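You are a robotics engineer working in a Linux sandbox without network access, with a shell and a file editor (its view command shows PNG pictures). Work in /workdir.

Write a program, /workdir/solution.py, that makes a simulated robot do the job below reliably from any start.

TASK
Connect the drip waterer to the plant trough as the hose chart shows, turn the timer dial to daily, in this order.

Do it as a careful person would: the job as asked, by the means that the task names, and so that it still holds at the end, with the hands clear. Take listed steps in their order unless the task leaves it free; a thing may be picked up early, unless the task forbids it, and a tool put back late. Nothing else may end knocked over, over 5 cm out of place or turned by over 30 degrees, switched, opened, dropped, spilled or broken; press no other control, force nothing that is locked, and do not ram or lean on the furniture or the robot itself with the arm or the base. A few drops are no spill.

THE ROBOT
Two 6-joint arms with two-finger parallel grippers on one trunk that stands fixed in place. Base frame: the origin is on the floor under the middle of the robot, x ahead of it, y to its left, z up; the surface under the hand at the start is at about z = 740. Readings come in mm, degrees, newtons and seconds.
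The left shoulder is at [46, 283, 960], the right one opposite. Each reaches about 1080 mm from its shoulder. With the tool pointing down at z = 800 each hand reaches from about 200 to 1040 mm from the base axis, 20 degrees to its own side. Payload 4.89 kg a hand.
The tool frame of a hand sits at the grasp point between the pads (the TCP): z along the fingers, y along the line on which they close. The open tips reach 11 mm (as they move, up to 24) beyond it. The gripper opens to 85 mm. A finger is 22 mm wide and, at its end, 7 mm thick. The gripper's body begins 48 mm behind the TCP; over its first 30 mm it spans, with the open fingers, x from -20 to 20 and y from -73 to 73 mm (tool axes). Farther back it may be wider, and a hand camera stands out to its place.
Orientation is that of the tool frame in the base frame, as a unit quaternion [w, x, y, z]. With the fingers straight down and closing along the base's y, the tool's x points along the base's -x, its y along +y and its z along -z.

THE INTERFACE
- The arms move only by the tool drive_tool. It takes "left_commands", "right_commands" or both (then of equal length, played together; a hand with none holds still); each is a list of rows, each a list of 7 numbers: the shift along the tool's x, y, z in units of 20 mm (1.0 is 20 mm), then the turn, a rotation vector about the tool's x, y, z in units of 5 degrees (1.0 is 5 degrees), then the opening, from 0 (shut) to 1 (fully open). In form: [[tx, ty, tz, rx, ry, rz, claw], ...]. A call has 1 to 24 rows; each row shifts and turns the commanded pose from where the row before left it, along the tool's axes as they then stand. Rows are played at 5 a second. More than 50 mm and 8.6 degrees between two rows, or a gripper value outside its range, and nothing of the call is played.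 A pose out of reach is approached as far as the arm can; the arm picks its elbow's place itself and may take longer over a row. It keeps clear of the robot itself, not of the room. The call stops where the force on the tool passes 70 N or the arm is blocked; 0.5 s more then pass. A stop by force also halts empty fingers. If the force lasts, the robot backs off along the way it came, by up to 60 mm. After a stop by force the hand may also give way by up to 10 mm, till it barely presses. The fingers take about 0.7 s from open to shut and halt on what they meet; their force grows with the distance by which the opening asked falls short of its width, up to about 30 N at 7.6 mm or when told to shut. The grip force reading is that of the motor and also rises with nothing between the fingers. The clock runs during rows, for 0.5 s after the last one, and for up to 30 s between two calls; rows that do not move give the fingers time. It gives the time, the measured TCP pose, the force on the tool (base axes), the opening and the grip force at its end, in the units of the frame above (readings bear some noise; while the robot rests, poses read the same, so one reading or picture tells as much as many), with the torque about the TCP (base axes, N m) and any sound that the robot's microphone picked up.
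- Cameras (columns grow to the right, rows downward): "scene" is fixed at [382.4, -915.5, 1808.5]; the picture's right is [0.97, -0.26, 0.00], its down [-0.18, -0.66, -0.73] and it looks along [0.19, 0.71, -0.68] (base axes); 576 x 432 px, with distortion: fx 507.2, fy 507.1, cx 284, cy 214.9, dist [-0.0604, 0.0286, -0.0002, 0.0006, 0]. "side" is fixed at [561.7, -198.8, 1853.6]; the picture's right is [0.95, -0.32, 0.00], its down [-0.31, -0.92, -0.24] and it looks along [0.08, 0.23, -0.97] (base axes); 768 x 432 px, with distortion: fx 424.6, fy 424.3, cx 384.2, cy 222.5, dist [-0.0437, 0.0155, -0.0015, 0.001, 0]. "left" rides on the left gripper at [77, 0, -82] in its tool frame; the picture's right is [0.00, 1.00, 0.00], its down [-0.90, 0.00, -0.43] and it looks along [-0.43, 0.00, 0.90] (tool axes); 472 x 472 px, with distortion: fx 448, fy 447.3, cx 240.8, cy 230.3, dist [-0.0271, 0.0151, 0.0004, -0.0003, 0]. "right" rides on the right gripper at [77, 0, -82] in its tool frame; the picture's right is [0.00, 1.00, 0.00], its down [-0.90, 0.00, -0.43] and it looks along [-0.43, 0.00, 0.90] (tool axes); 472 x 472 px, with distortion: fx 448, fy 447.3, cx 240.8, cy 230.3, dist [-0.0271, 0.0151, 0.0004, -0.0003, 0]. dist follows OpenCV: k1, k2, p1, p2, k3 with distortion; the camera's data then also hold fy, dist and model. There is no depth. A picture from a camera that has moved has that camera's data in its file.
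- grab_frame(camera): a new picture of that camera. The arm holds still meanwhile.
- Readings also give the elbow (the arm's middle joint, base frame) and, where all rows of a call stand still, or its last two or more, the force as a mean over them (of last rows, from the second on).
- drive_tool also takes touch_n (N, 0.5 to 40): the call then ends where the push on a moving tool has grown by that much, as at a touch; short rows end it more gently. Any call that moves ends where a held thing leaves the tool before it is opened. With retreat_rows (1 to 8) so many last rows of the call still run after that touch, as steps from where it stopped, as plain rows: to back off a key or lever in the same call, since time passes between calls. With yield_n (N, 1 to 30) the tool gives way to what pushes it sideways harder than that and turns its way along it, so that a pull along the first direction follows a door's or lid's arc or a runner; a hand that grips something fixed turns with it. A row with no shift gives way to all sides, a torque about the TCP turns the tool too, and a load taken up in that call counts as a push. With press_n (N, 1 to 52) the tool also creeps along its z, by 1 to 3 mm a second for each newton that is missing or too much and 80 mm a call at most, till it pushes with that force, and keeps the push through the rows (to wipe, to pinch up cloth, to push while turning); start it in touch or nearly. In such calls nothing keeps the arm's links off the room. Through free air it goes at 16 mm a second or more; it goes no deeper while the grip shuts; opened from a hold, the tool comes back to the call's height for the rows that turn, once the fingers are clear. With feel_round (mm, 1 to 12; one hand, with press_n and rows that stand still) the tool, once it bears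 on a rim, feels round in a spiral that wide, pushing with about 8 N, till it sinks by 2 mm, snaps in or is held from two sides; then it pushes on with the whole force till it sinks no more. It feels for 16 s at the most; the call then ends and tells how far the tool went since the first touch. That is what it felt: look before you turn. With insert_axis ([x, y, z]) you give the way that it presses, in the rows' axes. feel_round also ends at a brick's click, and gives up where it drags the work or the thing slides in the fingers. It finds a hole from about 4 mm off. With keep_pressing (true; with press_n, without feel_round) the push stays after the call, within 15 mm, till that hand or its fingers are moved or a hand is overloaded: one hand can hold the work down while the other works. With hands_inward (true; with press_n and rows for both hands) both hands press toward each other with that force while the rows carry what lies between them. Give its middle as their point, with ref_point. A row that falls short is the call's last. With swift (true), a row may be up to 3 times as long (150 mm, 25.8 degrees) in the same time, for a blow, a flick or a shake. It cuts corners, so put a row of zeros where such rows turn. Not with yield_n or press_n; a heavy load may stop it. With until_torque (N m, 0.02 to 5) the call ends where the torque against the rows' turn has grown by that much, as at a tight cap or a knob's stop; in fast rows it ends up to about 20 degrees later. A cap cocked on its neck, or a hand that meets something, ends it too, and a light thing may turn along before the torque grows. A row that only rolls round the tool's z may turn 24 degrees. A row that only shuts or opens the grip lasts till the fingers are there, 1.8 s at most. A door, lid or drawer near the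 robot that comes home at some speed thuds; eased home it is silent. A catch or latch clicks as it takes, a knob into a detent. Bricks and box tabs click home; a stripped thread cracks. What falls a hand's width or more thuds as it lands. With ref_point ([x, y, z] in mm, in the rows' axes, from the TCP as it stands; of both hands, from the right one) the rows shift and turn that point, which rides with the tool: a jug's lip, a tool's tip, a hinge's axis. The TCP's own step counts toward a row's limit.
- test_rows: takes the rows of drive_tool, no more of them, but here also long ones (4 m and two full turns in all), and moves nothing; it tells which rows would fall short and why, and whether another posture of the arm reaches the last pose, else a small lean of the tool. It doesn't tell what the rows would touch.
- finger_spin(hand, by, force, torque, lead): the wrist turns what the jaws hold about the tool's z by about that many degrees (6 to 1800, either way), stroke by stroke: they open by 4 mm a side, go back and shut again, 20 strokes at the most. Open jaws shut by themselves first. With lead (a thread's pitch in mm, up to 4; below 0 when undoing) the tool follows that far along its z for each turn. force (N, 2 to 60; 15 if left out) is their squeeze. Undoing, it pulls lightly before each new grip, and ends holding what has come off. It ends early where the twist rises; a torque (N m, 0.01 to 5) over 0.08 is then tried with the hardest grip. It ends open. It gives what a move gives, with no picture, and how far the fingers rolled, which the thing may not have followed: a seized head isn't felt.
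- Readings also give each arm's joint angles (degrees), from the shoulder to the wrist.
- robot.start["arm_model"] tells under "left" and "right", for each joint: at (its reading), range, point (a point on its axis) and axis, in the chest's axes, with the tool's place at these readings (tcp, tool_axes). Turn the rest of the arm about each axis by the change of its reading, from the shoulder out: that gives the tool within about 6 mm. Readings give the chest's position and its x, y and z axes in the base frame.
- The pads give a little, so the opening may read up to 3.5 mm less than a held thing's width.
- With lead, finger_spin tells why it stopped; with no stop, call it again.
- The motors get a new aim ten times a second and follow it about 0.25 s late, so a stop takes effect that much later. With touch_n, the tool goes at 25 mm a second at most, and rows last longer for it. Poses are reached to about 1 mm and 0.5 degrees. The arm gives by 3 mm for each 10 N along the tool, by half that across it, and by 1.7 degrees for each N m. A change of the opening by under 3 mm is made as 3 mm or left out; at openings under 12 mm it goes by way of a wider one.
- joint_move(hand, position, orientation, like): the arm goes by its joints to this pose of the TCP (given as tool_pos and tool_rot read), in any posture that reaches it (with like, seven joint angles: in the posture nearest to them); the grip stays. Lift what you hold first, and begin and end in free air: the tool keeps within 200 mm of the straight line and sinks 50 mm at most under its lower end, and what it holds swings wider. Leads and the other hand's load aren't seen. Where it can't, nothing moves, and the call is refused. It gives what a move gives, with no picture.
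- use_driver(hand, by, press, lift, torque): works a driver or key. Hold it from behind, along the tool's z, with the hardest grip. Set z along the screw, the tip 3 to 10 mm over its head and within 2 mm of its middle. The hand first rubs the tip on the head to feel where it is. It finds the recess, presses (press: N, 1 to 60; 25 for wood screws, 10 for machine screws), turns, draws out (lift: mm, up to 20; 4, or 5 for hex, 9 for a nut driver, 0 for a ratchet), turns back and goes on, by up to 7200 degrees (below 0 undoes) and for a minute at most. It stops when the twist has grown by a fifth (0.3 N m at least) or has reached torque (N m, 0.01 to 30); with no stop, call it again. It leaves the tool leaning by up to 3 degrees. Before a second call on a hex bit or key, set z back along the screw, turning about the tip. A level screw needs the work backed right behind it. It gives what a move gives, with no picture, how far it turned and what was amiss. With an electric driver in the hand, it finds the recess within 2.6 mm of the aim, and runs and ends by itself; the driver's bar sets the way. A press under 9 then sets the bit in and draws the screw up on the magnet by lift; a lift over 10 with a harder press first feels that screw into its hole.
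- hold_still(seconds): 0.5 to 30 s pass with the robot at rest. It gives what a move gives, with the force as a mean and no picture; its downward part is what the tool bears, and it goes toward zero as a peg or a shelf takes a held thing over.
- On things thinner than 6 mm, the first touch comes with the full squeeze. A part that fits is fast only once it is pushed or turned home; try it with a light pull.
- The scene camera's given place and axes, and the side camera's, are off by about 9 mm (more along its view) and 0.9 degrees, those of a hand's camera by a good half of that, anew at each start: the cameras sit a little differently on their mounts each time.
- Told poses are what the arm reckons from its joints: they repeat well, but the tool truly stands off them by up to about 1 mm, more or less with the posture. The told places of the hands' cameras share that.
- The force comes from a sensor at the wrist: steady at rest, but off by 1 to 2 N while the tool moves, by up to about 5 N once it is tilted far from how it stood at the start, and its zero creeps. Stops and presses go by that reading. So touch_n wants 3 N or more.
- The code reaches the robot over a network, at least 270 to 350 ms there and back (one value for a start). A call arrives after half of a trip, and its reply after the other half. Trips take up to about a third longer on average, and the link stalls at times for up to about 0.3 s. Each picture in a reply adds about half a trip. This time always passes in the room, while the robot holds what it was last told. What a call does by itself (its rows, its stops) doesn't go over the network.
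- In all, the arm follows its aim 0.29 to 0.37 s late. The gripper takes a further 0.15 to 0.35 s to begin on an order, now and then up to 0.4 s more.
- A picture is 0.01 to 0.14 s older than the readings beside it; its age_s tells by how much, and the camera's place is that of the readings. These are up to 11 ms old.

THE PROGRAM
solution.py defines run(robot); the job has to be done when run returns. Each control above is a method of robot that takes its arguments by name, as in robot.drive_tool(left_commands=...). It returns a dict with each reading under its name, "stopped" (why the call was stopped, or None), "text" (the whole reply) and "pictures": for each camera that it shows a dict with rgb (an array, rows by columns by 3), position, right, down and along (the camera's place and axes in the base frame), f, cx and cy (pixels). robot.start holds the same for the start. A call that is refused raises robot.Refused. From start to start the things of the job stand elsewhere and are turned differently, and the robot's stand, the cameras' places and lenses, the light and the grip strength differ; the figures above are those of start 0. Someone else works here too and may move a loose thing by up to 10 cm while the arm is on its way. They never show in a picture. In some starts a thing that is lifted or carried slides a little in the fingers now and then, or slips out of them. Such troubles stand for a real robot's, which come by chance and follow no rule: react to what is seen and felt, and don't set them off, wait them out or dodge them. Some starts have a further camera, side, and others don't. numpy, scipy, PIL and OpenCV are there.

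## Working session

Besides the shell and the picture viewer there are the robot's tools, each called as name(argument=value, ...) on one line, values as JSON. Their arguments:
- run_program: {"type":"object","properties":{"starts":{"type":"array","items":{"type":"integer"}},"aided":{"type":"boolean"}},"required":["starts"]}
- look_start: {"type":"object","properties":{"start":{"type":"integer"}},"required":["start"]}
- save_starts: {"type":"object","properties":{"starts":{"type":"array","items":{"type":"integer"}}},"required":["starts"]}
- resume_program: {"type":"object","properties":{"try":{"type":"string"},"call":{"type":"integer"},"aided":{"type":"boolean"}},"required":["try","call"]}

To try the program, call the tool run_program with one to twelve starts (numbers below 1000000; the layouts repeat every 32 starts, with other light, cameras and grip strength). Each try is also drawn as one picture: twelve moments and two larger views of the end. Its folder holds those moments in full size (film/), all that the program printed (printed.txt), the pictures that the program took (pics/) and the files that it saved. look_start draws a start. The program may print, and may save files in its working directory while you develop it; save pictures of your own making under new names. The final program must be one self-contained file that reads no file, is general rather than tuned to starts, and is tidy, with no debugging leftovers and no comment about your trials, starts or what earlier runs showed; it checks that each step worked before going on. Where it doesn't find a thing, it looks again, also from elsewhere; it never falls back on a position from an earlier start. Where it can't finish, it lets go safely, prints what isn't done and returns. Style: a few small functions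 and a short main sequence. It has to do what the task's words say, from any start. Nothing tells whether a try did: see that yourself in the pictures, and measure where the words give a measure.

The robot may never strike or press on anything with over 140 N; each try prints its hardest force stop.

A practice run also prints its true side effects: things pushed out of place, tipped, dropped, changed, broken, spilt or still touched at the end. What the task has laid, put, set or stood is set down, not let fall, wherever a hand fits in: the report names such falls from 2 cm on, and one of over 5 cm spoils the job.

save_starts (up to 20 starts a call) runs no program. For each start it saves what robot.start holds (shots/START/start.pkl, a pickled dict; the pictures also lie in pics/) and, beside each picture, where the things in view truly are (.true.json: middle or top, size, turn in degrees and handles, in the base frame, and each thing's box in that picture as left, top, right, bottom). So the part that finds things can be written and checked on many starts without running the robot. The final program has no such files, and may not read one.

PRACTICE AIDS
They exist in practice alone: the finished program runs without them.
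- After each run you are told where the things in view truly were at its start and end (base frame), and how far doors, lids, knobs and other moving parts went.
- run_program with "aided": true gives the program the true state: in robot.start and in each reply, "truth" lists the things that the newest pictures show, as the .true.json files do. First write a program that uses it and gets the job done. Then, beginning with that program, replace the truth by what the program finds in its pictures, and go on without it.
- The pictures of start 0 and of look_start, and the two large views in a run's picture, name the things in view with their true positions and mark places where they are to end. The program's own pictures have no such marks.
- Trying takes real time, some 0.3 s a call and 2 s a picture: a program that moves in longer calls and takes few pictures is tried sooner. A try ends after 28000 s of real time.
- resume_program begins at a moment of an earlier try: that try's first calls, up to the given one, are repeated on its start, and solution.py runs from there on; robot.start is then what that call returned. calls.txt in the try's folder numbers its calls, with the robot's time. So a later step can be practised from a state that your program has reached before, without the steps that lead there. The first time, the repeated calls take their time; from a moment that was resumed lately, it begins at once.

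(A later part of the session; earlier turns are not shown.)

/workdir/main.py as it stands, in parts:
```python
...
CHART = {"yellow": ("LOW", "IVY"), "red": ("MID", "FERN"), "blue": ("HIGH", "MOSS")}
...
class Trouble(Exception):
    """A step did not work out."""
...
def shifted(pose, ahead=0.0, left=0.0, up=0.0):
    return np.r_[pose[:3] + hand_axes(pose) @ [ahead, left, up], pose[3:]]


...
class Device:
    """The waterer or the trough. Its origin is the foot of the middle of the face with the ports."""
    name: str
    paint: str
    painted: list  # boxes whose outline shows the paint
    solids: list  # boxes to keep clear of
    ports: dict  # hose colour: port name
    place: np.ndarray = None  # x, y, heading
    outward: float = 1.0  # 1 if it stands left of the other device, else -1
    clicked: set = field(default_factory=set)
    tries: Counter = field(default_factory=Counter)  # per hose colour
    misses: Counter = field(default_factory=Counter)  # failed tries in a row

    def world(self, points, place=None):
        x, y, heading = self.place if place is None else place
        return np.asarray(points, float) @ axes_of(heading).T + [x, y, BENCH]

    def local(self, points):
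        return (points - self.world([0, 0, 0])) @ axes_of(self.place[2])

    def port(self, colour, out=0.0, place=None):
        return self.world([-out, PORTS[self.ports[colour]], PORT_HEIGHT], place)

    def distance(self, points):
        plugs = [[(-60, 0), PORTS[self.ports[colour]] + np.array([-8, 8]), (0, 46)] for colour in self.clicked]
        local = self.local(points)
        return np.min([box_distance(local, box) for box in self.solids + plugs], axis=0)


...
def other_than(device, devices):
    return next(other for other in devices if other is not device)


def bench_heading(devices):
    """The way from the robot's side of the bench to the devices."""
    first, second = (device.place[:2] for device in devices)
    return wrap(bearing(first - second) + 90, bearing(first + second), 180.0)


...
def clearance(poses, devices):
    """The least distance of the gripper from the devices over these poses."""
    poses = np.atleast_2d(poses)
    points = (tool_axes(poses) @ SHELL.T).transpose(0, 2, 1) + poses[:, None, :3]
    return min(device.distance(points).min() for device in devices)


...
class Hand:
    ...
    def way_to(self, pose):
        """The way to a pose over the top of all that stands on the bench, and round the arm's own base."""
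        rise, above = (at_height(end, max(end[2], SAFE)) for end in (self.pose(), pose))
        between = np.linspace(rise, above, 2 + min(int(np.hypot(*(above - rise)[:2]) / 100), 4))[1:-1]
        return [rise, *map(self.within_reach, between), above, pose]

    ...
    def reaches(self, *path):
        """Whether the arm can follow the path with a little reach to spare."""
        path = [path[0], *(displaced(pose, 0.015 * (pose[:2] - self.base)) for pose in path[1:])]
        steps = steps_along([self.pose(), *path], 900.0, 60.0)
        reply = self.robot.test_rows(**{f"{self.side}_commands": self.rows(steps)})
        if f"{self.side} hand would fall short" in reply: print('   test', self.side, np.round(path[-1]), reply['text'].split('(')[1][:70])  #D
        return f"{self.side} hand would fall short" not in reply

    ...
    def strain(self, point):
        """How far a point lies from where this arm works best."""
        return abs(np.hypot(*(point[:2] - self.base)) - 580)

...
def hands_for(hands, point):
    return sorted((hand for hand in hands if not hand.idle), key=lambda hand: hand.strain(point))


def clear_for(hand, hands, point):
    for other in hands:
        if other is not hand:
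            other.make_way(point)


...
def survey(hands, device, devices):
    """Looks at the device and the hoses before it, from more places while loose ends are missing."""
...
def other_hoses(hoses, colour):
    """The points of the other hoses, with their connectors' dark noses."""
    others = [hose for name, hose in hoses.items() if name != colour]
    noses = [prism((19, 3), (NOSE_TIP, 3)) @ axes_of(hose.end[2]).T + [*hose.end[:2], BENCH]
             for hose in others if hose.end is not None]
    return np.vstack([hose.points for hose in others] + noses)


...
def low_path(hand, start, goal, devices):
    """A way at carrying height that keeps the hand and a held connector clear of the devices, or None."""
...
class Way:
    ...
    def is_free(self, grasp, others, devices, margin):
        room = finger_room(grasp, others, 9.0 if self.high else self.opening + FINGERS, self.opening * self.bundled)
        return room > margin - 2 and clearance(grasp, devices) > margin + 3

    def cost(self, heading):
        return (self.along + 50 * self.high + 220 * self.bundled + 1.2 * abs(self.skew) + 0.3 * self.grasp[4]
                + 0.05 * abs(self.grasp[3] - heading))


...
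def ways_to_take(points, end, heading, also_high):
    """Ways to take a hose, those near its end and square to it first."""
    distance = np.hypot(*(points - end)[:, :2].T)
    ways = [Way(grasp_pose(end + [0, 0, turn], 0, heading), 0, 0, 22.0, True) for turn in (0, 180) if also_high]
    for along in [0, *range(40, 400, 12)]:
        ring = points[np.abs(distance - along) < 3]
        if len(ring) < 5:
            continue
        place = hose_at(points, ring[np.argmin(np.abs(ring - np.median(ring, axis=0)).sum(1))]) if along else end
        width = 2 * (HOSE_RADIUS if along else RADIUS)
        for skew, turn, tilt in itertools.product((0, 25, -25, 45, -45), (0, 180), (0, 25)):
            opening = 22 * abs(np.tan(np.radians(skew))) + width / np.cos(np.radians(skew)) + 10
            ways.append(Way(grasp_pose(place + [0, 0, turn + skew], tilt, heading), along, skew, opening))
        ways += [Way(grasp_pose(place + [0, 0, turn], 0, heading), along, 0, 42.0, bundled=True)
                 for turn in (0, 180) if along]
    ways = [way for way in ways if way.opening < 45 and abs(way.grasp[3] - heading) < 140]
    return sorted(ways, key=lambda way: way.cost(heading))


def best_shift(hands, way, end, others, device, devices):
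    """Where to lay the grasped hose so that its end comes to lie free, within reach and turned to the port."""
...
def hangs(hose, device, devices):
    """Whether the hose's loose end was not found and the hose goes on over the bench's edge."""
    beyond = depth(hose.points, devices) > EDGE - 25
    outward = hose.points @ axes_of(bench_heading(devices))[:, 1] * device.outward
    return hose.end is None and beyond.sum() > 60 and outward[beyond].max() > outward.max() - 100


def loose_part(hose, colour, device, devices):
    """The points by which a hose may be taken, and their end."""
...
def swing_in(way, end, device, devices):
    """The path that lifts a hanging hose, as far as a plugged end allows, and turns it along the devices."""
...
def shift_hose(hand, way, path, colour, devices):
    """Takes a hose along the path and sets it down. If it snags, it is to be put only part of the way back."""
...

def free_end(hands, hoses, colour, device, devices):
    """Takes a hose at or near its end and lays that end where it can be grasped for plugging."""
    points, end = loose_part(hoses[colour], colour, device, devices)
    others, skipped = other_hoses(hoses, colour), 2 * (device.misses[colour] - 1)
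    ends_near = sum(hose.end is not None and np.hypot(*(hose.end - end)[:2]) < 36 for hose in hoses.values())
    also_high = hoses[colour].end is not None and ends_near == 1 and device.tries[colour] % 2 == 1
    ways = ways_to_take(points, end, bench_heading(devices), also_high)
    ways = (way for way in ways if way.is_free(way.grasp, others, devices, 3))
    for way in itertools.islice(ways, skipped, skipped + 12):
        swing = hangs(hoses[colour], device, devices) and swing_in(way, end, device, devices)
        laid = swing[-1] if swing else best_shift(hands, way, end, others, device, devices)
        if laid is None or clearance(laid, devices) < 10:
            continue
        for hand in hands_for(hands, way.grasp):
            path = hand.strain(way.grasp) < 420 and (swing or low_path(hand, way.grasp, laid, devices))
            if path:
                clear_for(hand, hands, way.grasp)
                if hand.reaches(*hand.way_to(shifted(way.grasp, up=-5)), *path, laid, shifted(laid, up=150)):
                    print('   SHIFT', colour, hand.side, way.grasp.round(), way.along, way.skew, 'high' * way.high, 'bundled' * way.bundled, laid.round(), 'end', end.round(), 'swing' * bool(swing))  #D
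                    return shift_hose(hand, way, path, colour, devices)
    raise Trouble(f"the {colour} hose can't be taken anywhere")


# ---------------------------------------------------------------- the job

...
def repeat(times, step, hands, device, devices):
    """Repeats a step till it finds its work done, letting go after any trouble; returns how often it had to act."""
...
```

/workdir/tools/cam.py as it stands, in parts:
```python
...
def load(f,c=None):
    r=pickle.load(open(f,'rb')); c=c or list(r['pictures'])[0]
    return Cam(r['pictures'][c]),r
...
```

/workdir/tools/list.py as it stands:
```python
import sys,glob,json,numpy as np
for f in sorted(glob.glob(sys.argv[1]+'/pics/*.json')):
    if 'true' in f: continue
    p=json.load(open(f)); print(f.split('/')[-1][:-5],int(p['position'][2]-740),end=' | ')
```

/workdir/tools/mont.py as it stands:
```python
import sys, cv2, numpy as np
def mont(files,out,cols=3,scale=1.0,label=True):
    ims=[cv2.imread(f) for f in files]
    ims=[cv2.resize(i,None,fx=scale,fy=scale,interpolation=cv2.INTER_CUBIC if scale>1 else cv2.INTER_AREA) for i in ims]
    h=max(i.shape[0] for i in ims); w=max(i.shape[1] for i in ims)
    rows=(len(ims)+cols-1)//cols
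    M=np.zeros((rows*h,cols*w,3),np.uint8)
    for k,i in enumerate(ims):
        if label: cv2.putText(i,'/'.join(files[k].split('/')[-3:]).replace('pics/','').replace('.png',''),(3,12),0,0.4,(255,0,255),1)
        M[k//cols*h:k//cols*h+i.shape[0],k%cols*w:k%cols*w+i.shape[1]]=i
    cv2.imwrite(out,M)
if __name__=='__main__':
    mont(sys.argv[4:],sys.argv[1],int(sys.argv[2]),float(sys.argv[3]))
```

View /workdir/view/a.png

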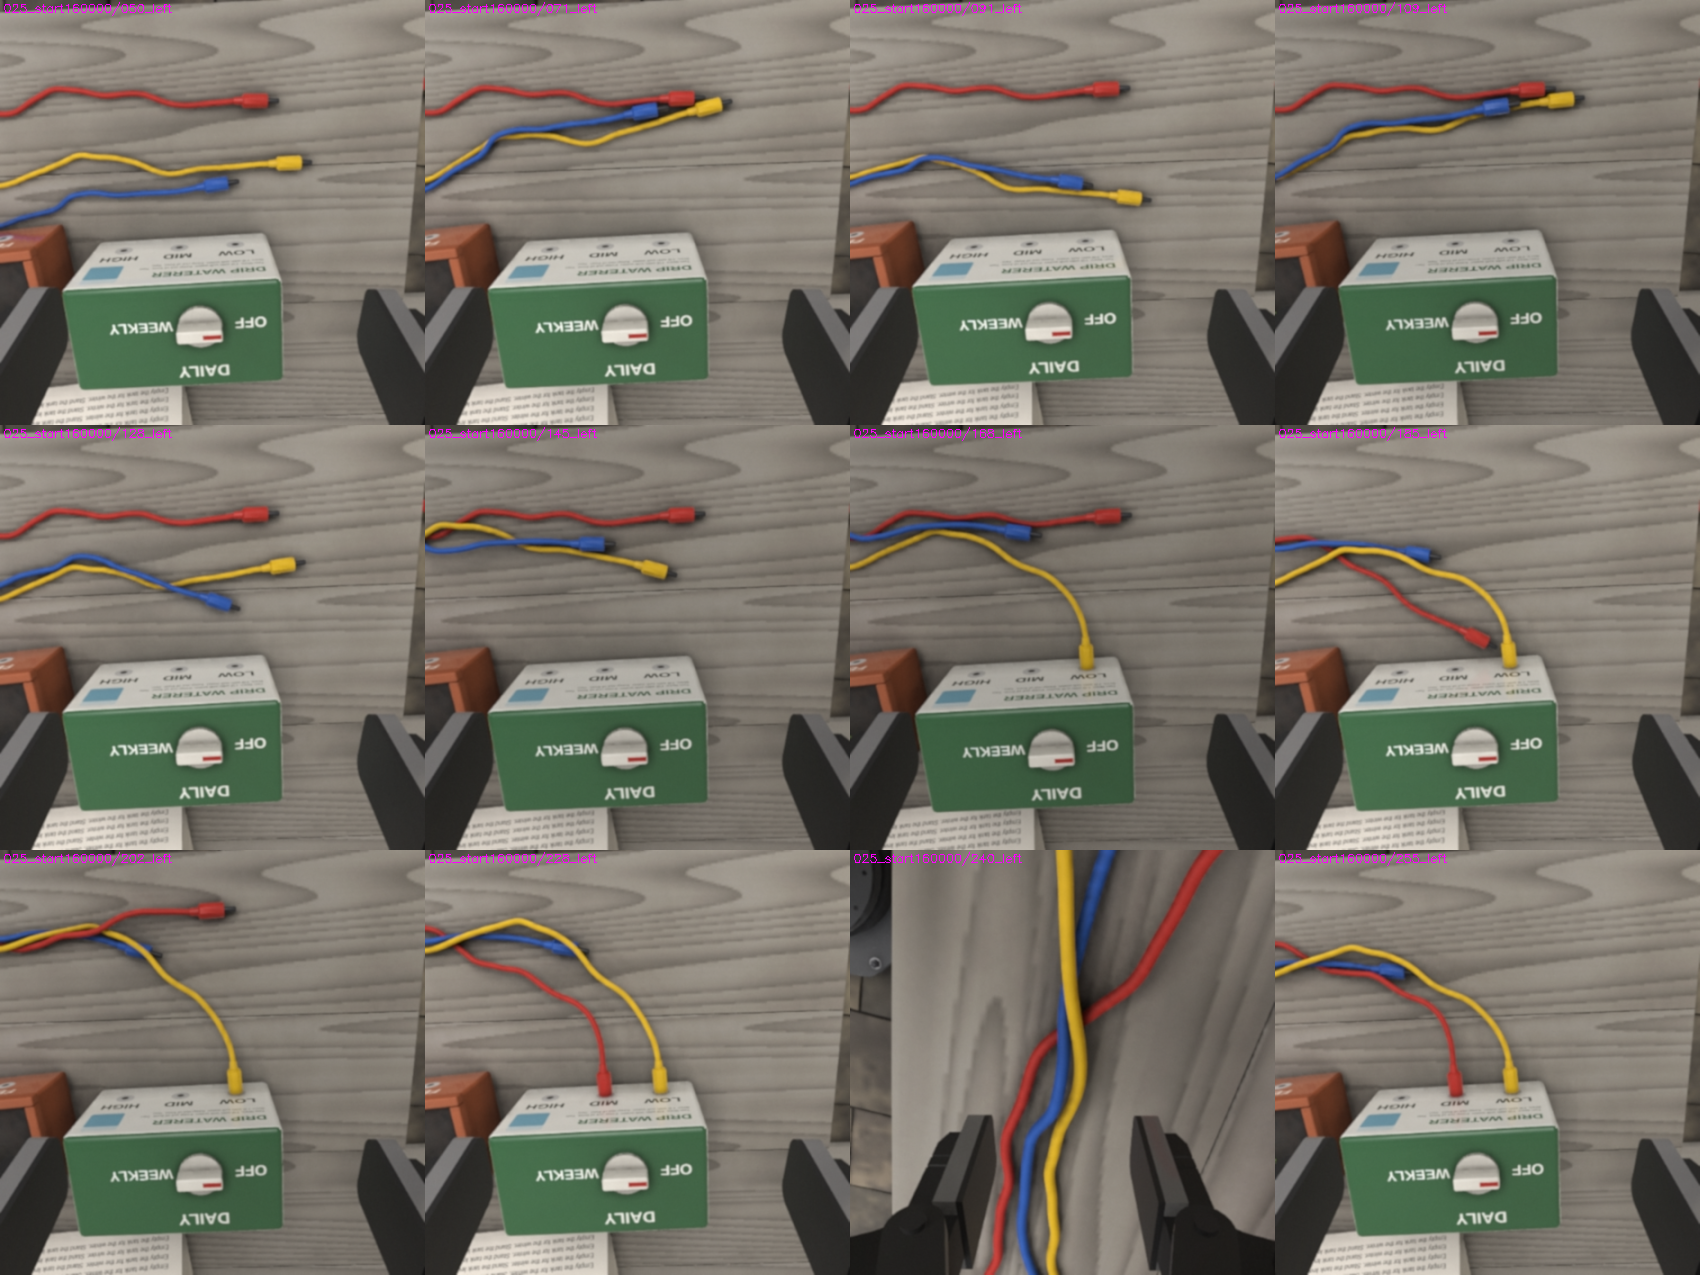

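```bash
cd /workdir && cat tools/mkresume.py; for s in 800009 960029 320025; do echo "== $s"; grep -E "SURVEY|PLUG|SHIFT|Trying|order|stopped in|out of reach" runs/025_start$s/log.txt | grep -v "^Trying again: stopped" | cut -c1-175; done; sed -n 40,56p runs/025_start160000/calls.txt
```

```text
"""usage: mkresume.py RUN [body-file]: solution.py that goes on from a moment of RUN with its calibration"""
import sys,re,pickle,numpy as np
run=sys.argv[1]; txt=open(f'/workdir/runs/{run}/printed.txt').read()
cal={m[0]:[float(x) for x in m[1].split()] for m in re.findall(r'CALIB (\w+) \[([^\]]*)\]',txt)}
body=open(sys.argv[2]).read() if len(sys.argv)>2 else '''
    for device in (waterer, trough, waterer):
        repeat(24, connect, hands, device, devices)
    repeat(6, set_dial, hands, waterer, devices)
'''
am=pickle.load(open('/workdir/shots/0/start.pkl','rb'))
src=open('/workdir/main.py').read()+f'''

def run(robot):
    np.set_printoptions(precision=2, suppress=True, linewidth=200)
    hands = []
    reading = robot.hold_still(seconds=0.5)
    for side, cal in {cal!r}.items():
        hand = Hand.__new__(Hand); hand.robot, hand.side, hand.reading = robot, side, reading
        hand.base = np.array([60.0, 420.0 if side == 'left' else -420.0]); hand.mount = np.array(cal[:6])
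        hand.heading = 0.0; hand.heading = hand.pose()[3]; hand.opening = float(min(hand['grip_width'], 85)); hand.origin = hand.pose(); hand.idle = False
        if hand['grip_force'] > 8: hand.opening = 0.0
        hands.append(hand)
    devices = waterer, trough = make_devices()
    waterer.place, trough.place = np.array({cal['left'][6:]}), np.array({cal['right'][6:]}); trough.outward = -1.0
'''+body
open('/workdir/solution.py','w').write(src)
== 800009
SURVEY waterer set() 64.6
   order {'red': 126, 'blue': 152, 'yellow': 163}
   PLUG red right goal [-90.   0.  51.] [15.  0.]
SURVEY waterer {'red'} 130.3
   order {'blue': 152, 'yellow': 163}
   PLUG blue left goal [-90. -62.  51.] [15.  0.]
SURVEY waterer {'blue', 'red'} 191.5
   order {'yellow': 163}
   PLUG yellow left goal [-90.  62.  51.] [15.  0.]
SURVEY waterer {'yellow', 'blue', 'red'} 239.2
SURVEY trough set() 242.0
   order {'yellow': -116, 'red': -89, 'blue': -48}
   PLUG yellow right goal [-90. -95.  51.] [15. -0.]
SURVEY trough {'yellow'} 299.7
   order {'red': -113, 'blue': -89}
   SHIFT red right [ 883. -264.  745.    9.   25.    0.] 52 25   [ 793. -331.  745.  -16.   25.    0.] end [ 931. -284.  -22.] 
SURVEY trough {'yellow'} 345.6
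   order {'red': -185, 'blue': -85}
   PLUG red right goal [-90.  95.  51.] [15. -0.]
SURVEY trough {'yellow', 'red'} 404.6
   order {'blue': -85}
   SHIFT blue right [ 819. -213.  740.   -3.    0.    0.] 136 0  bundled [ 742. -270.  740.  -33.    0.    0.] end [ 961. -248.  -12.] 
       436.3 right [ 820.1 -212.9  779.8   -3.    -0.3    0.1] [ 1.4  0.9 -3.4] ["stopped in row 5 (right hand): the force on the tool changed by as much as was asked; the com
SURVEY trough {'yellow', 'red'} 443.8
   order {'blue': -86}
   SHIFT blue right [ 818. -211.  740.   -4.    0.    0.] 148 0  bundled [ 754. -258.  740.  -34.    0.    0.] end [ 962. -239.  -10.] 
       474.6 right [ 818.7 -210.1  780.8   -4.     0.2    0. ] [ 2.9  0.6 -3.6] ["stopped in row 5 (right hand): the force on the tool changed by as much as was asked; the com
SURVEY trough {'yellow', 'red'} 482.3
   order {'blue': -83}
   SHIFT blue right [ 812. -208.  740.   -4.    0.    0.] 160 0  bundled [ 748. -256.  740.  -34.    0.    0.] end [ 961. -235.   -9.] 
       512.8 right [ 814.5 -208.1  782.9   -4.6   -0.6    0.1] [ 2.4  0.3 -3.3] ["stopped in row 6 (right hand): the force on the tool changed by as much as was asked; the com
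SURVEY trough {'yellow', 'red'} 520.5
   order {'blue': -83}
   SHIFT blue right [ 813. -207.  740.  174.    0.    0.] 160 0  bundled [ 749. -255.  740.  144.    0.    0.] end [ 960. -238.  -11.] 
       557.7 right [ 815.1 -207.9  780.9  173.9    0.3    0. ] [ 2.1  0.1 -2.8] ["stopped in row 6 (right hand): the force on the tool changed by as much as was asked; the com
SURVEY trough {'yellow', 'red'} 567.5
   order {'blue': -78}
   SHIFT blue right [ 773. -200.  740.  157.    0.    0.] 184 0  bundled [ 710. -222.  740.  127.    0.    0.] end [ 960. -241.  -13.] 
       607.6 right [ 762.  -204.8  789.7  150.6   -0.3   -0.2] [ 3.8  1.1 -2.1] ["stopped in row 9 (right hand): the force on the tool changed by as much as was asked; the com
SURVEY trough {'yellow', 'red'} 617.6
   order {'blue': -100}
   SHIFT blue right [ 762. -204.  740.  156.    0.    0.] 196 0  bundled [ 712. -216.  740.  126.    0.    0.] end [ 947. -271.  -21.] 
       648.5 right [ 761.8 -204.2  789.   153.8    0.    -0.1] [ 4.5  0.2 -3. ] ["stopped in row 8 (right hand): the force on the tool changed by as much as was asked; the com
SURVEY trough {'yellow', 'red'} 658.4
   order {'blue': -101}
   SHIFT blue right [ 885. -250.  745.  107.   25.    0.] 64 -45   [ 782. -325.  745.  152.   25.    0.] end [ 940. -282.  -26.] 
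SURVEY trough {'yellow', 'red'} 700.4
   order {'blue': -171}
   PLUG blue right goal [-90.   0.  51.] [15. -0.]
SURVEY trough {'yellow', 'blue', 'red'} 754.5
SURVEY waterer {'yellow', 'blue', 'red'} 757.4
== 960029
SURVEY waterer set() 56.3
   order {'blue': -500, 'yellow': 88, 'red': 300}
   SHIFT blue left [ 447. -106.  745.   63.   25.    0.] 0 -25   [416. -99. 745.  58.  25.   0.] end [ 447. -106.   88.] 
SURVEY waterer set() 115.6
   order {'blue': -500, 'yellow': 88, 'red': 300}
   PLUG blue right goal [-58. -62.  38.] [ 25. -42.]
SURVEY waterer {'blue'} 185.9
   order {'yellow': 89, 'red': 300}
   PLUG yellow left goal [-90.  62.  51.] [15.  0.]
SURVEY waterer {'blue', 'yellow'} 255.1
   order {'red': -276}
   PLUG red left goal [-90.  -0.  51.] [15.  0.]
SURVEY waterer {'red', 'blue', 'yellow'} 335.2
SURVEY trough set() 338.7
   order {'yellow': -162, 'red': -141, 'blue': -73}
   SHIFT yellow right [ 244. -625.  740.   69.    0.    0.] 0 0   [ 275. -632.  740.   84.    0.    0.] end [ 244. -625. -111.] 
SURVEY trough set() 389.2
   order {'yellow': -147, 'red': -137, 'blue': -73}
   PLUG yellow right goal [-58. -95.  38.] [15. -0.]
       410.8 right [ 276.3 -632.3  766.4 -104.1   14.9    0. ] [ 1.2 -0.1  1. ] ["right hand out of reach, approached as far as the arm can: row 4 (row 4: the arm would meet t
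Trying again: the right hand fell short.
SURVEY trough set() 414.3
   order {'yellow': -148, 'red': -137, 'blue': -73}
   PLUG yellow right goal [-58. -95.  38.] [15. -0.]
       435.4 right [ 276.1 -632.2  766.2 -103.9   15.    -0.1] [0.7 0.1 1.4] ["right hand out of reach, approached as far as the arm can: row 4 (row 4: the arm would meet the 
Trying again: the right hand fell short.
SURVEY trough set() 438.8
   order {'yellow': -148, 'red': -137, 'blue': -73}
   SHIFT yellow right [ 276. -635.  740.   51.    0.    0.] 0 -25   [ 264. -612.  740.   91.    0.    0.] end [ 276. -635. -104.] 
SURVEY trough set() 485.2
   order {'yellow': -150, 'red': -137, 'blue': -73}
   PLUG yellow right goal [-90. -95.  51.] [ 9. -0.]
       508.8 right [ 263.  -626.3  754.9 -111.     8.8    0.1] [0.4 0.1 0.8] ["right hand out of reach, approached as far as the arm can: row 3 (row 3: the arm would meet the 
Trying again: the fingers came down on something.
SURVEY trough set() 512.2
   order {'yellow': -150, 'red': -137, 'blue': -73}
   PLUG yellow right goal [-90. -95.  51.] [ 9. -0.]
       535.7 right [ 263.2 -626.1  756.3 -110.5    9.2    0.2] [0.4 0.  0.4] ["right hand out of reach, approached as far as the arm can: row 2 (row 2: the arm would meet the 
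Trying again: the fingers came down on something.
SURVEY trough set() 539.2
   order {'red': -137, 'yellow': -150, 'blue': -73}
   PLUG red right goal [-58.  95.  38.] [15. -0.]
SURVEY trough {'red'} 601.1
   order {'yellow': -223, 'blue': -73}
   PLUG blue right goal [-58.   0.  38.] [15. -0.]
SURVEY trough {'blue', 'red'} 659.2
   order {'yellow': -229}
   SHIFT yellow right [ 237. -580.  745.   70.   25.    0.] 0 -25   [ 346. -604.  745.   95.   25.    0.] end [ 237. -580.  -85.] 
SURVEY trough {'blue', 'red'} 702.1
   order {'yellow': -146}
   PLUG yellow right goal [-58. -95.  38.] [15. -0.]
SURVEY trough {'blue', 'yellow', 'red'} 749.0
SURVEY waterer {'blue', 'yellow', 'red'} 752.1
== 320025
SURVEY waterer set() 61.2
   order {'blue': 25, 'red': 105, 'yellow': 146}
   SHIFT blue right [ 485. -198.  740.  -93.    0.    0.] 40 0   [ 458. -254.  740. -123.    0.    0.] end [ 483. -159.   88.] 
SURVEY waterer set() 100.6
   order {'blue': 32, 'red': 105, 'yellow': 146}
   PLUG blue right goal [-90. -58.  50.] [ 15. -20.]
SURVEY waterer {'blue'} 147.5
   order {'red': 105, 'yellow': 146}
   PLUG red right goal [-90.  -0.  51.] [15.  0.]
SURVEY waterer {'red', 'blue'} 195.2
   order {'yellow': 146}
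   PLUG yellow right goal [-90.  62.  51.] [15.  0.]
Trying again: the yellow connector has slid too far in the fingers.
SURVEY waterer {'red', 'blue'} 248.7
   order {'yellow': 147}
   PLUG yellow right goal [-58.  62.  38.] [15.  0.]
SURVEY waterer {'red', 'yellow', 'blue'} 302.9
SURVEY trough set() 308.2
   order {'red': -149, 'yellow': -108, 'blue': -63}
   PLUG red right goal [-90.  95.  51.] [15. -0.]
SURVEY trough {'red'} 366.5
   order {'yellow': -108, 'blue': -63}
   PLUG yellow right goal [-90. -95.  51.] [15. -0.]
SURVEY trough {'red', 'yellow'} 414.7
   order {'blue': -63}
   PLUG blue right goal [-90.  -0.  51.] [15. -0.]
SURVEY trough {'red', 'yellow', 'blue'} 475.7
SURVEY waterer {'red', 'yellow', 'blue'} 478.6
40 70.7 s grab_frame
41 72.2 s test_rows
42 75.8 s drive_tool
43 81.0 s drive_tool
44 81.3 s grab_frame
45 83.3 s drive_tool
46 86.7 s drive_tool
47 87.9 s drive_tool
48 89.9 s drive_tool
49 96.0 s drive_tool
50 100.6 s drive_tool
51 102.4 s drive_tool
52 105.0 s drive_tool
53 105.3 s test_rows
54 110.0 s drive_tool
55 110.4 s grab_frame
56 111.9 s test_rows
```

```bash
cd /workdir && python3 tools/list.py runs/025_start800009 | tr '|' '\n' | awk '$1>"200"' | tr '\n' '|' | cut -c1-900; grep -B4 "slid too far" runs/025_start320025/log.txt | cut -c1-200; python3 tools/list.py runs/025_start320025; grep -E "SURVEY|PLUG|SHIFT|Trying|order|close hose" runs/025_start128004/log.txt | cut -c1-175 | tail -28
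```

```text
 204_right 158 | 213_right 132 | 215_right 116 | 222_right 459 | 226_right 458 | 231_right 179 | 244_right 458 | 247_right 458 | 252_right 180 | 264_right 458 | 268_right 459 | 272_right 179 | 285_right 458 | 288_right 459 | 294_right 178 | 306_right 459 | 310_right 458 | 315_right 179 | 328_right 458 | 332_right 180 | 345_right 458 | 349_right 141 | 361_right 458 | 366_right 158 | 374_right 131 | 376_right 131 | 378_right 116 | 386_right 459 | 390_left 459 | 393_left 400 | 403_left 399 |
   pinch: touched 0.9
   held width 14.8
   hole LOW 0.99 0.22 [-2.  -0.8]
   held yellow expected [2.5 0.  2.3 0. ] seat [ 1.1  0.1  2.3 10.8] 0.82 0.28 0.95
Trying again: the yellow connector has slid too far in the fingers.
000_left 481 | 000_right 537 | 000_scene 883 | 000_side 1087 | 005_right 457 | 008_right 456 | 014_left 356 | 017_left 268 | 021_left 267 | 026_left 153 | 031_right 356 | 035_right 266 | 038_right 266 | 044_right 152 | 047_right 459 | 054_right 179 | 069_right 458 | 074_right 158 | 083_right 126 | 085_right 116 | 094_right 457 | 099_right 159 | 108_right 132 | 110_right 116 | 118_right 459 | 124_right 158 | 133_right 132 | 143_right 458 | 149_right 159 | 157_right 118 | 160_right 117 | 169_right 458 | 172_right 459 | 175_right 458 | 180_right 158 | 189_right 132 | 191_right 118 | 199_right 459 | 202_right 458 | 206_right 158 | 214_right 131 | 216_right 117 | 224_right 459 | 227_right 458 | 231_right 158 | 241_right 131 | 243_right 116 | 250_right 458 | 253_right 457 | 257_right 398 | 267_right 398 | SURVEY trough {'red'} 301.8
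   order {'yellow': -80, 'blue': -78}
   SHIFT yellow right [ 492. -525.  740.  -69.    0.    0.] 124 0   [ 380. -525.  740.  -69.    0.    0.] end [ 551. -635.  -61.] 
   close hose [-1.9 -0.3  0.   0.   0.   0. ] 2.0 -6.9 19.5
Trying again: the yellow hose does not lie free where it was seen.
SURVEY trough {'red'} 319.9
   order {'yellow': -80, 'blue': -79}
   SHIFT yellow right [ 493. -525.  745.  -71.   25.    0.] 124 0   [ 381. -526.  745.  -71.   25.    0.] end [ 551. -635.  -60.] 
   close hose [-2.6 -0.1  0.   0.   0.   0. ] 4.0 -7.4 35.6
Trying again: the yellow hose does not lie free where it was seen.
SURVEY trough {'red'} 338.6
   order {'yellow': -80, 'blue': -79}
   SHIFT yellow right [ 492. -525.  740.   85.    0.    0.] 124 -25   [ 380. -525.  740.  110.    0.    0.] end [ 550. -634.  -61.] 
   close hose [-1.4 -0.5  0.   0.   0.   0. ] -4.0 -3.1 16.9
Trying again: the yellow hose does not lie free where it was seen.
SURVEY trough {'red'} 357.9
   order {'yellow': -80, 'blue': -79}
   SHIFT yellow right [ 492. -526.  740.  133.    0.    0.] 124 25   [ 380. -526.  740.  108.    0.    0.] end [ 551. -635.  -61.] 
   close hose [-4.7 -1.7  0.   0.   0.   0. ] -3.0 -7.7 14.2
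Trying again: the yellow hose does not lie free where it was seen.
SURVEY trough {'red'} 379.2
   order {'blue': -79, 'yellow': -80}
   PLUG blue right goal [-90.   0.  51.] [15. -0.]
SURVEY trough {'blue', 'red'} 434.4
   order {'yellow': -211}
   PLUG yellow right goal [-90. -95.  51.] [ 9. -0.]
SURVEY trough {'blue', 'red', 'yellow'} 480.3
SURVEY waterer {'blue', 'red', 'yellow'} 483.1
```

```bash
cd /workdir && P=runs/025_start800009/pics; Q=runs/025_start320025/pics; python3 tools/mont.py view/a.png 4 0.9 $P/222_right.png $P/226_right.png $P/231_right.png $P/306_right.png $P/328_right.png $P/345_right.png $Q/124_right.png $Q/133_right.png
```

```text
(no output)
```

View /workdir/view/a.png

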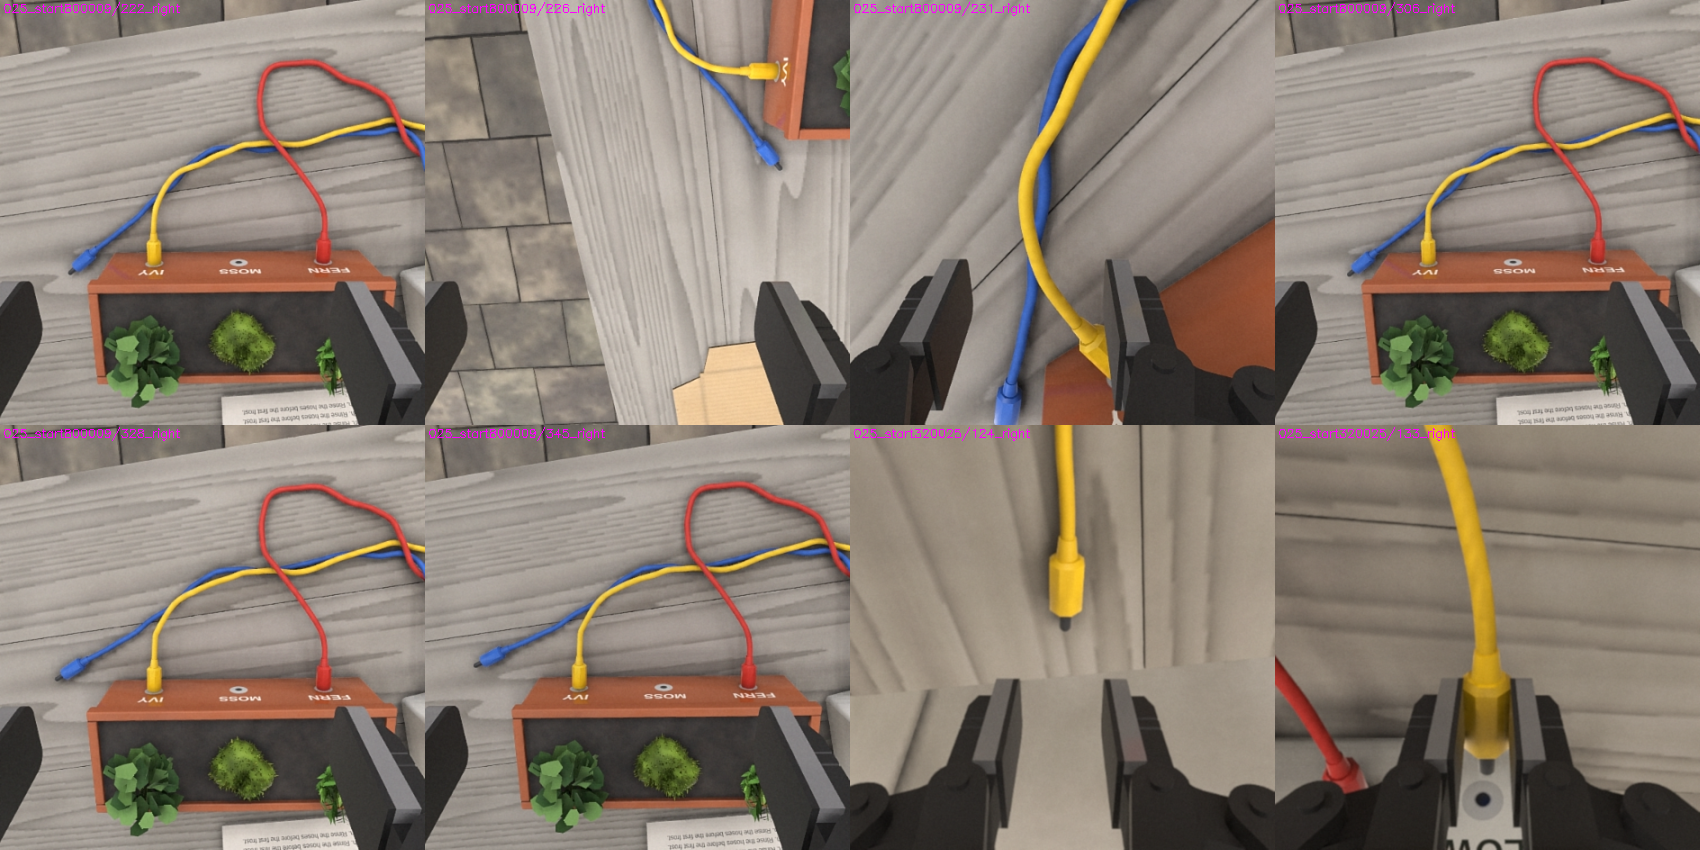

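```bash
cd /workdir && cp main.py tools/main_v6.py && python3 - <<'EOF'
s=open('main.py').read()
old=s[s.index('def free_end('):s.index('# ---------------------------------------------------------------- the job')]
new='''def path_for(hand, way, laid, colour, device, devices):
    """The path on which to shift a hose, or None. One that is loose at both ends is lifted over the others."""
    path = low_path(hand, way.grasp, laid, devices)
    free = colour not in other_than(device, devices).clicked and not way.bundled
    return path and [shifted(pose, up=free * min(way.along, 100)) for pose in path]


def free_end(hands, hoses, colour, device, devices):
    """Takes a hose at or near its end and lays that end where it can be grasped for plugging."""
    points, end = loose_part(hoses[colour], colour, device, devices)
    others, heading, failed = other_hoses(hoses, colour), bench_heading(devices), device.failed[colour]
    ends_near = sum(hose.end is not None and np.hypot(*(hose.end - end)[:2]) < 36 for hose in hoses.values())
    ways = ways_to_take(points, end, heading, hoses[colour].end is not None and ends_near == 1)
    ways = sorted(ways, key=lambda way: way.cost(heading, failed))
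    for way in itertools.islice((way for way in ways if way.is_free(way.grasp, others, devices, 3)), 50):
        swing = hangs(hoses[colour], device, devices) and swing_in(way, end, device, devices)
        laid = swing[-1] if swing else best_shift(hands, way, end, others, device, devices)
        if laid is None or clearance(laid, devices) < 10:
            continue
        for hand in hands_for(hands, way.grasp):
            path = hand.strain(way.grasp) < 420 and (swing or path_for(hand, way, laid, colour, device, devices))
            if path:
                clear_for(hand, hands, way.grasp)
                if hand.reaches(*hand.way_to(shifted(way.grasp, up=-5)), *path, laid, shifted(laid, up=150)):
                    print('   SHIFT', colour, hand.side, way.grasp.round(), way.along, way.skew, 'high' * way.high, 'bundled' * way.bundled, laid.round(), 'end', end.round(), 'swing' * bool(swing))  #D
                    failed.append(way.grasp)
                    shift_hose(hand, way, path, colour, devices)
                    return failed.clear()
    raise Trouble(f"the {colour} hose can't be taken anywhere")


'''
s=s.replace(old,new)
old='''    def cost(self, heading):
        return (self.along + 50 * self.high + 220 * self.bundled + 1.2 * abs(self.skew) + 0.3 * self.grasp[4]
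                + 0.05 * abs(self.grasp[3] - heading))
'''
new='''    def cost(self, heading, failed):
        """Low near the hose's end, square to it, and far from the grasps that have failed."""
        again = sum(100 * np.exp(-np.linalg.norm(self.grasp - grasp) / 40)
                    + 60 * np.exp(-np.hypot(*(self.grasp - grasp)[:2]) / 30) for grasp in failed)
        return (self.along + 50 * self.high + 220 * self.bundled + 1.2 * abs(self.skew) + 0.3 * self.grasp[4]
                + 0.05 * abs(self.grasp[3] - heading) + again)
'''
assert old in s; s=s.replace(old,new)
old='''    """Ways to take a hose, those near its end and square to it first."""
'''
assert old in s; s=s.replace(old,'''    """The ways to take a hose within some way of its end."""
''')
old='''    ways = [way for way in ways if way.opening < 45 and abs(way.grasp[3] - heading) < 140]
    return sorted(ways, key=lambda way: way.cost(heading))
'''
assert old in s; s=s.replace(old,'''    return [way for way in ways if way.opening < 45 and abs(way.grasp[3] - heading) < 140]
''')
old='''    misses: Counter = field(default_factory=Counter)  # failed tries in a row
'''
assert old in s; s=s.replace(old,old+'''    failed: dict = field(default_factory=lambda: {colour: [] for colour in CHART})  # grasps since the last shift
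''')
open('main.py','w').write(s)

m=open('tools/mkresume.py').read()
m=m.replace("printed.txt","log.txt").replace("open('/workdir/solution.py','w').write(src)","open('/workdir/solution.py','w').write(src)")
open('tools/mkresume.py','w').write(m)
EOF
cat > tools/b1.py <<'EOF'
    import types
    orig = set_down
    def sd(hand):
        hand.robot.grab_frame(camera='side'); orig(hand)
    globals()['set_down'] = sd
    try:
        repeat(3, connect, hands, waterer, devices)
    except Trouble as t:
        print(t)
    survey(hands, waterer, devices)
EOF
python3 tools/mkresume.py 025_start160000 tools/b1.py && python3 -m py_compile solution.py; grep -n -E " (5[89]|6[0-6])\.[0-9] s" runs/025_start160000/calls.txt;  grep -n -E " (51[0-9]|52[0-4])\.[0-9] s" runs/025_start160000/calls.txt; grep -n -E " (40[0-9])\.[0-9] s" runs/025_start800009/calls.txt
```

```text
35:35 62.0 s drive_tool
36:36 62.3 s grab_frame
207:207 514.2 s drive_tool
208:208 516.0 s drive_tool
209:209 518.6 s drive_tool
210:210 519.8 s drive_tool
211:211 522.2 s drive_tool
212:212 522.5 s test_rows
181:181 401.1 s drive_tool
182:182 402.8 s drive_tool
183:183 404.6 s drive_tool
184:184 404.9 s test_rows
185:185 407.8 s drive_tool
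186:186 408.1 s grab_frame
187:187 408.7 s test_rows
```

resume_program(try="025_start160000", call=35)

```text
start 160000: the program ran to its end; ended at 206 s after 54 calls; force stops 0; side effects: none; picture: runs/026_start160000/film.png
truly, at the start (base frame, mm): yellow hose middle [582.0, 15.0, 744.0]; yellow connector middle [582.0, 304.0, 747.0], turned -6.0 degrees; yellow connector middle [582.0, -273.0, 747.0], turned -7.0 degrees; red hose middle [502.0, -22.0, 744.0]; red connector middle [513.0, 267.0, 747.0], turned -7.0 degrees; red connector middle [492.0, -310.0, 747.0], turned -9.0 degrees; blue hose middle [636.0, -65.0, 744.0]; blue connector middle [604.0, 222.0, 747.0], turned 0.0 degrees; blue connector middle [669.0, -352.0, 747.0], turned -3.0 degrees; timer dial middle [709.0, 201.0, 879.0], turned to 0.0 degrees (shut 0.0, open 180.0); drip waterer middle [723.0, 178.0, 805.0], turned -89.0 degrees
truly, at the end (base frame, mm): yellow hose middle [563.0, 13.0, 744.0]; yellow connector middle [524.0, 299.0, 747.0], turned 3.0 degrees; yellow connector middle [582.0, -274.0, 747.0], turned -8.0 degrees; red hose middle [509.0, -118.0, 744.0]; red connector middle [508.0, 166.0, 748.0], turned 100.0 degrees; red connector middle [470.0, -403.0, 748.0], turned 81.0 degrees; blue hose middle [539.0, -37.0, 746.0]; blue connector middle [452.0, 238.0, 747.0], turned -53.0 degrees; blue connector middle [660.0, -299.0, 747.0], turned 29.0 degrees; timer dial middle [709.0, 201.0, 879.0], turned to 0.0 degrees (shut 0.0, open 180.0); drip waterer middle [723.0, 178.0, 805.0], turned -89.0 degrees
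truly, parts that move: timer dial turns from 0 (shut) to 180 (open) degrees: 0 at the start, 0 to 0 on the way, 0 at the end
SURVEY waterer set() 63.3
   locate waterer [667.8 177.5   1.2  -2.5] moved [ 0.4  1.1 -0.2] 1.0 571
   in_port yellow True 0.0
   in_port red True 0.0
   in_port blue True 0.0
   connector [582.  303.4  90.3] 1.0 0.94
   connector [513.1 265.9  88.4] 1.0 0.96
   connector [603.4 221.4  97.1] 1.0 0.94
   order {'blue': 21, 'yellow': 53, 'red': 54}
   plan blue left [604. 218. 743.  97.  15.   0.] room -7.7 gap -9.5
   SHIFT blue left [613. 133. 745. -44.  25.   0.] 88 45   [533. 137. 745. -89.  25.   0.] end [603. 221.  97.] 
   close hose [0.1 0.9 0.  0.  0.  0. ] -1.0 5.6 23.6
   pinch: touched -1.3
   held width 5.2
SURVEY waterer set() 115.8
   locate waterer [667.6 177.1   1.3  -2.2] moved [-0.1 -0.3  0.1] 1.0 566
   in_port yellow True 0.0
   in_port red True 0.0
   in_port blue True 0.0
   connector [521.6 296.  102.5] 1.0 0.97
   connector [511.6 265.6  91.3] 0.99 0.93
   connector [524.4 229.   96.6] 0.98 0.97
   order {'blue': 47, 'red': 55, 'yellow': 68}
   plan blue left [525. 226. 743.  97.  15.   0.] room -11.9 gap 69.4
   SHIFT blue left [524. 229. 740. -83.   0.   0.] 0 0 high  [460. 231. 740. -98.   0.   0.] end [524. 229.  97.] 
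   close hose [ 0.5 -0.6  0.   0.   0.   0. ] -1.0 -10.6 71.7
   high: got to 7.7
   held width 14.7
SURVEY waterer set() 153.8
   locate waterer [667.8 177.1   1.2  -2.4] moved [ 0.2 -0.  -0.1] 1.0 554
   in_port yellow True 0.0
   in_port red True 0.0
   in_port blue True 0.0
   connector [523.8 297.7  99.4] 1.0 0.97
   connector [513.1 266.4  90.2] 1.0 0.92
   connector [457.7 237.5  97.7] 1.0 0.94
   order {'red': 54, 'yellow': 69, 'blue': 128}
   plan red left [513. 263. 743.  90.  15.   0.] room -8.7 gap 84.0
   SHIFT red left [515. 227. 740. -87.   0.   0.] 40 0   [511. 127. 740. -87.   0.   0.] end [513. 266.  90.] 
   close hose [-0.9  0.6  0.   0.   0.   0. ] 1.0 1.7 83.0
   pinch: touched 0.6
   held width 5.2
the work on the waterer did not come off
   locate waterer [668.3 177.3   1.3  -2.7] moved [0.5 0.2 0. ] 1.0 597
   in_port yellow True 0.0
   in_port red True 0.0
   in_port blue True 0.0
   connector [524.1 298.   99.3] 1.0 0.97
   connector [508.8 164.9  98.5] 1.0 0.95
   connector [452.6 237.2 103.1] 1.0 0.93
```

```bash
cd /workdir && python3 tools/list.py runs/026_start160000; ls runs/026_start160000/pics | grep png | tr '\n' ' '; P=runs/026_start160000/pics; python3 - <<'EOF'
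import glob,cv2,json,numpy as np
fs=sorted(glob.glob('/workdir/runs/026_start160000/pics/*.png'))
side=[f for f in fs if 'side' in f and '000' not in f.split('/')[-1]]
sur=[f for f in fs if 'left' in f.split('/')[-1] and json.load(open(f[:-4]+'.json'))['position'][2]>1150 and '000' not in f.split('/')[-1]]
ims=[cv2.imread(f) for f in sur[:4]]
row1=np.hstack([cv2.resize(i,(420,420)) for i in ims])
row2=np.hstack([cv2.resize(cv2.imread(f),(560,315)) for f in side[:3]])
cv2.imwrite('/workdir/view/a.png',np.vstack([row1,row2]))
EOF
```

```text
051_left 460 | 057_left 142 | 065_side 1108 | 075_left 460 | 080_left 181 | 086_side 1108 | 094_left 460 | 099_left 181 | 106_side 1108 | 114_left 459 | 051_left.png 057_left.png 065_side.png 075_left.png 080_left.png 086_side.png 094_left.png 099_left.png 106_side.png 114_left.png 
```

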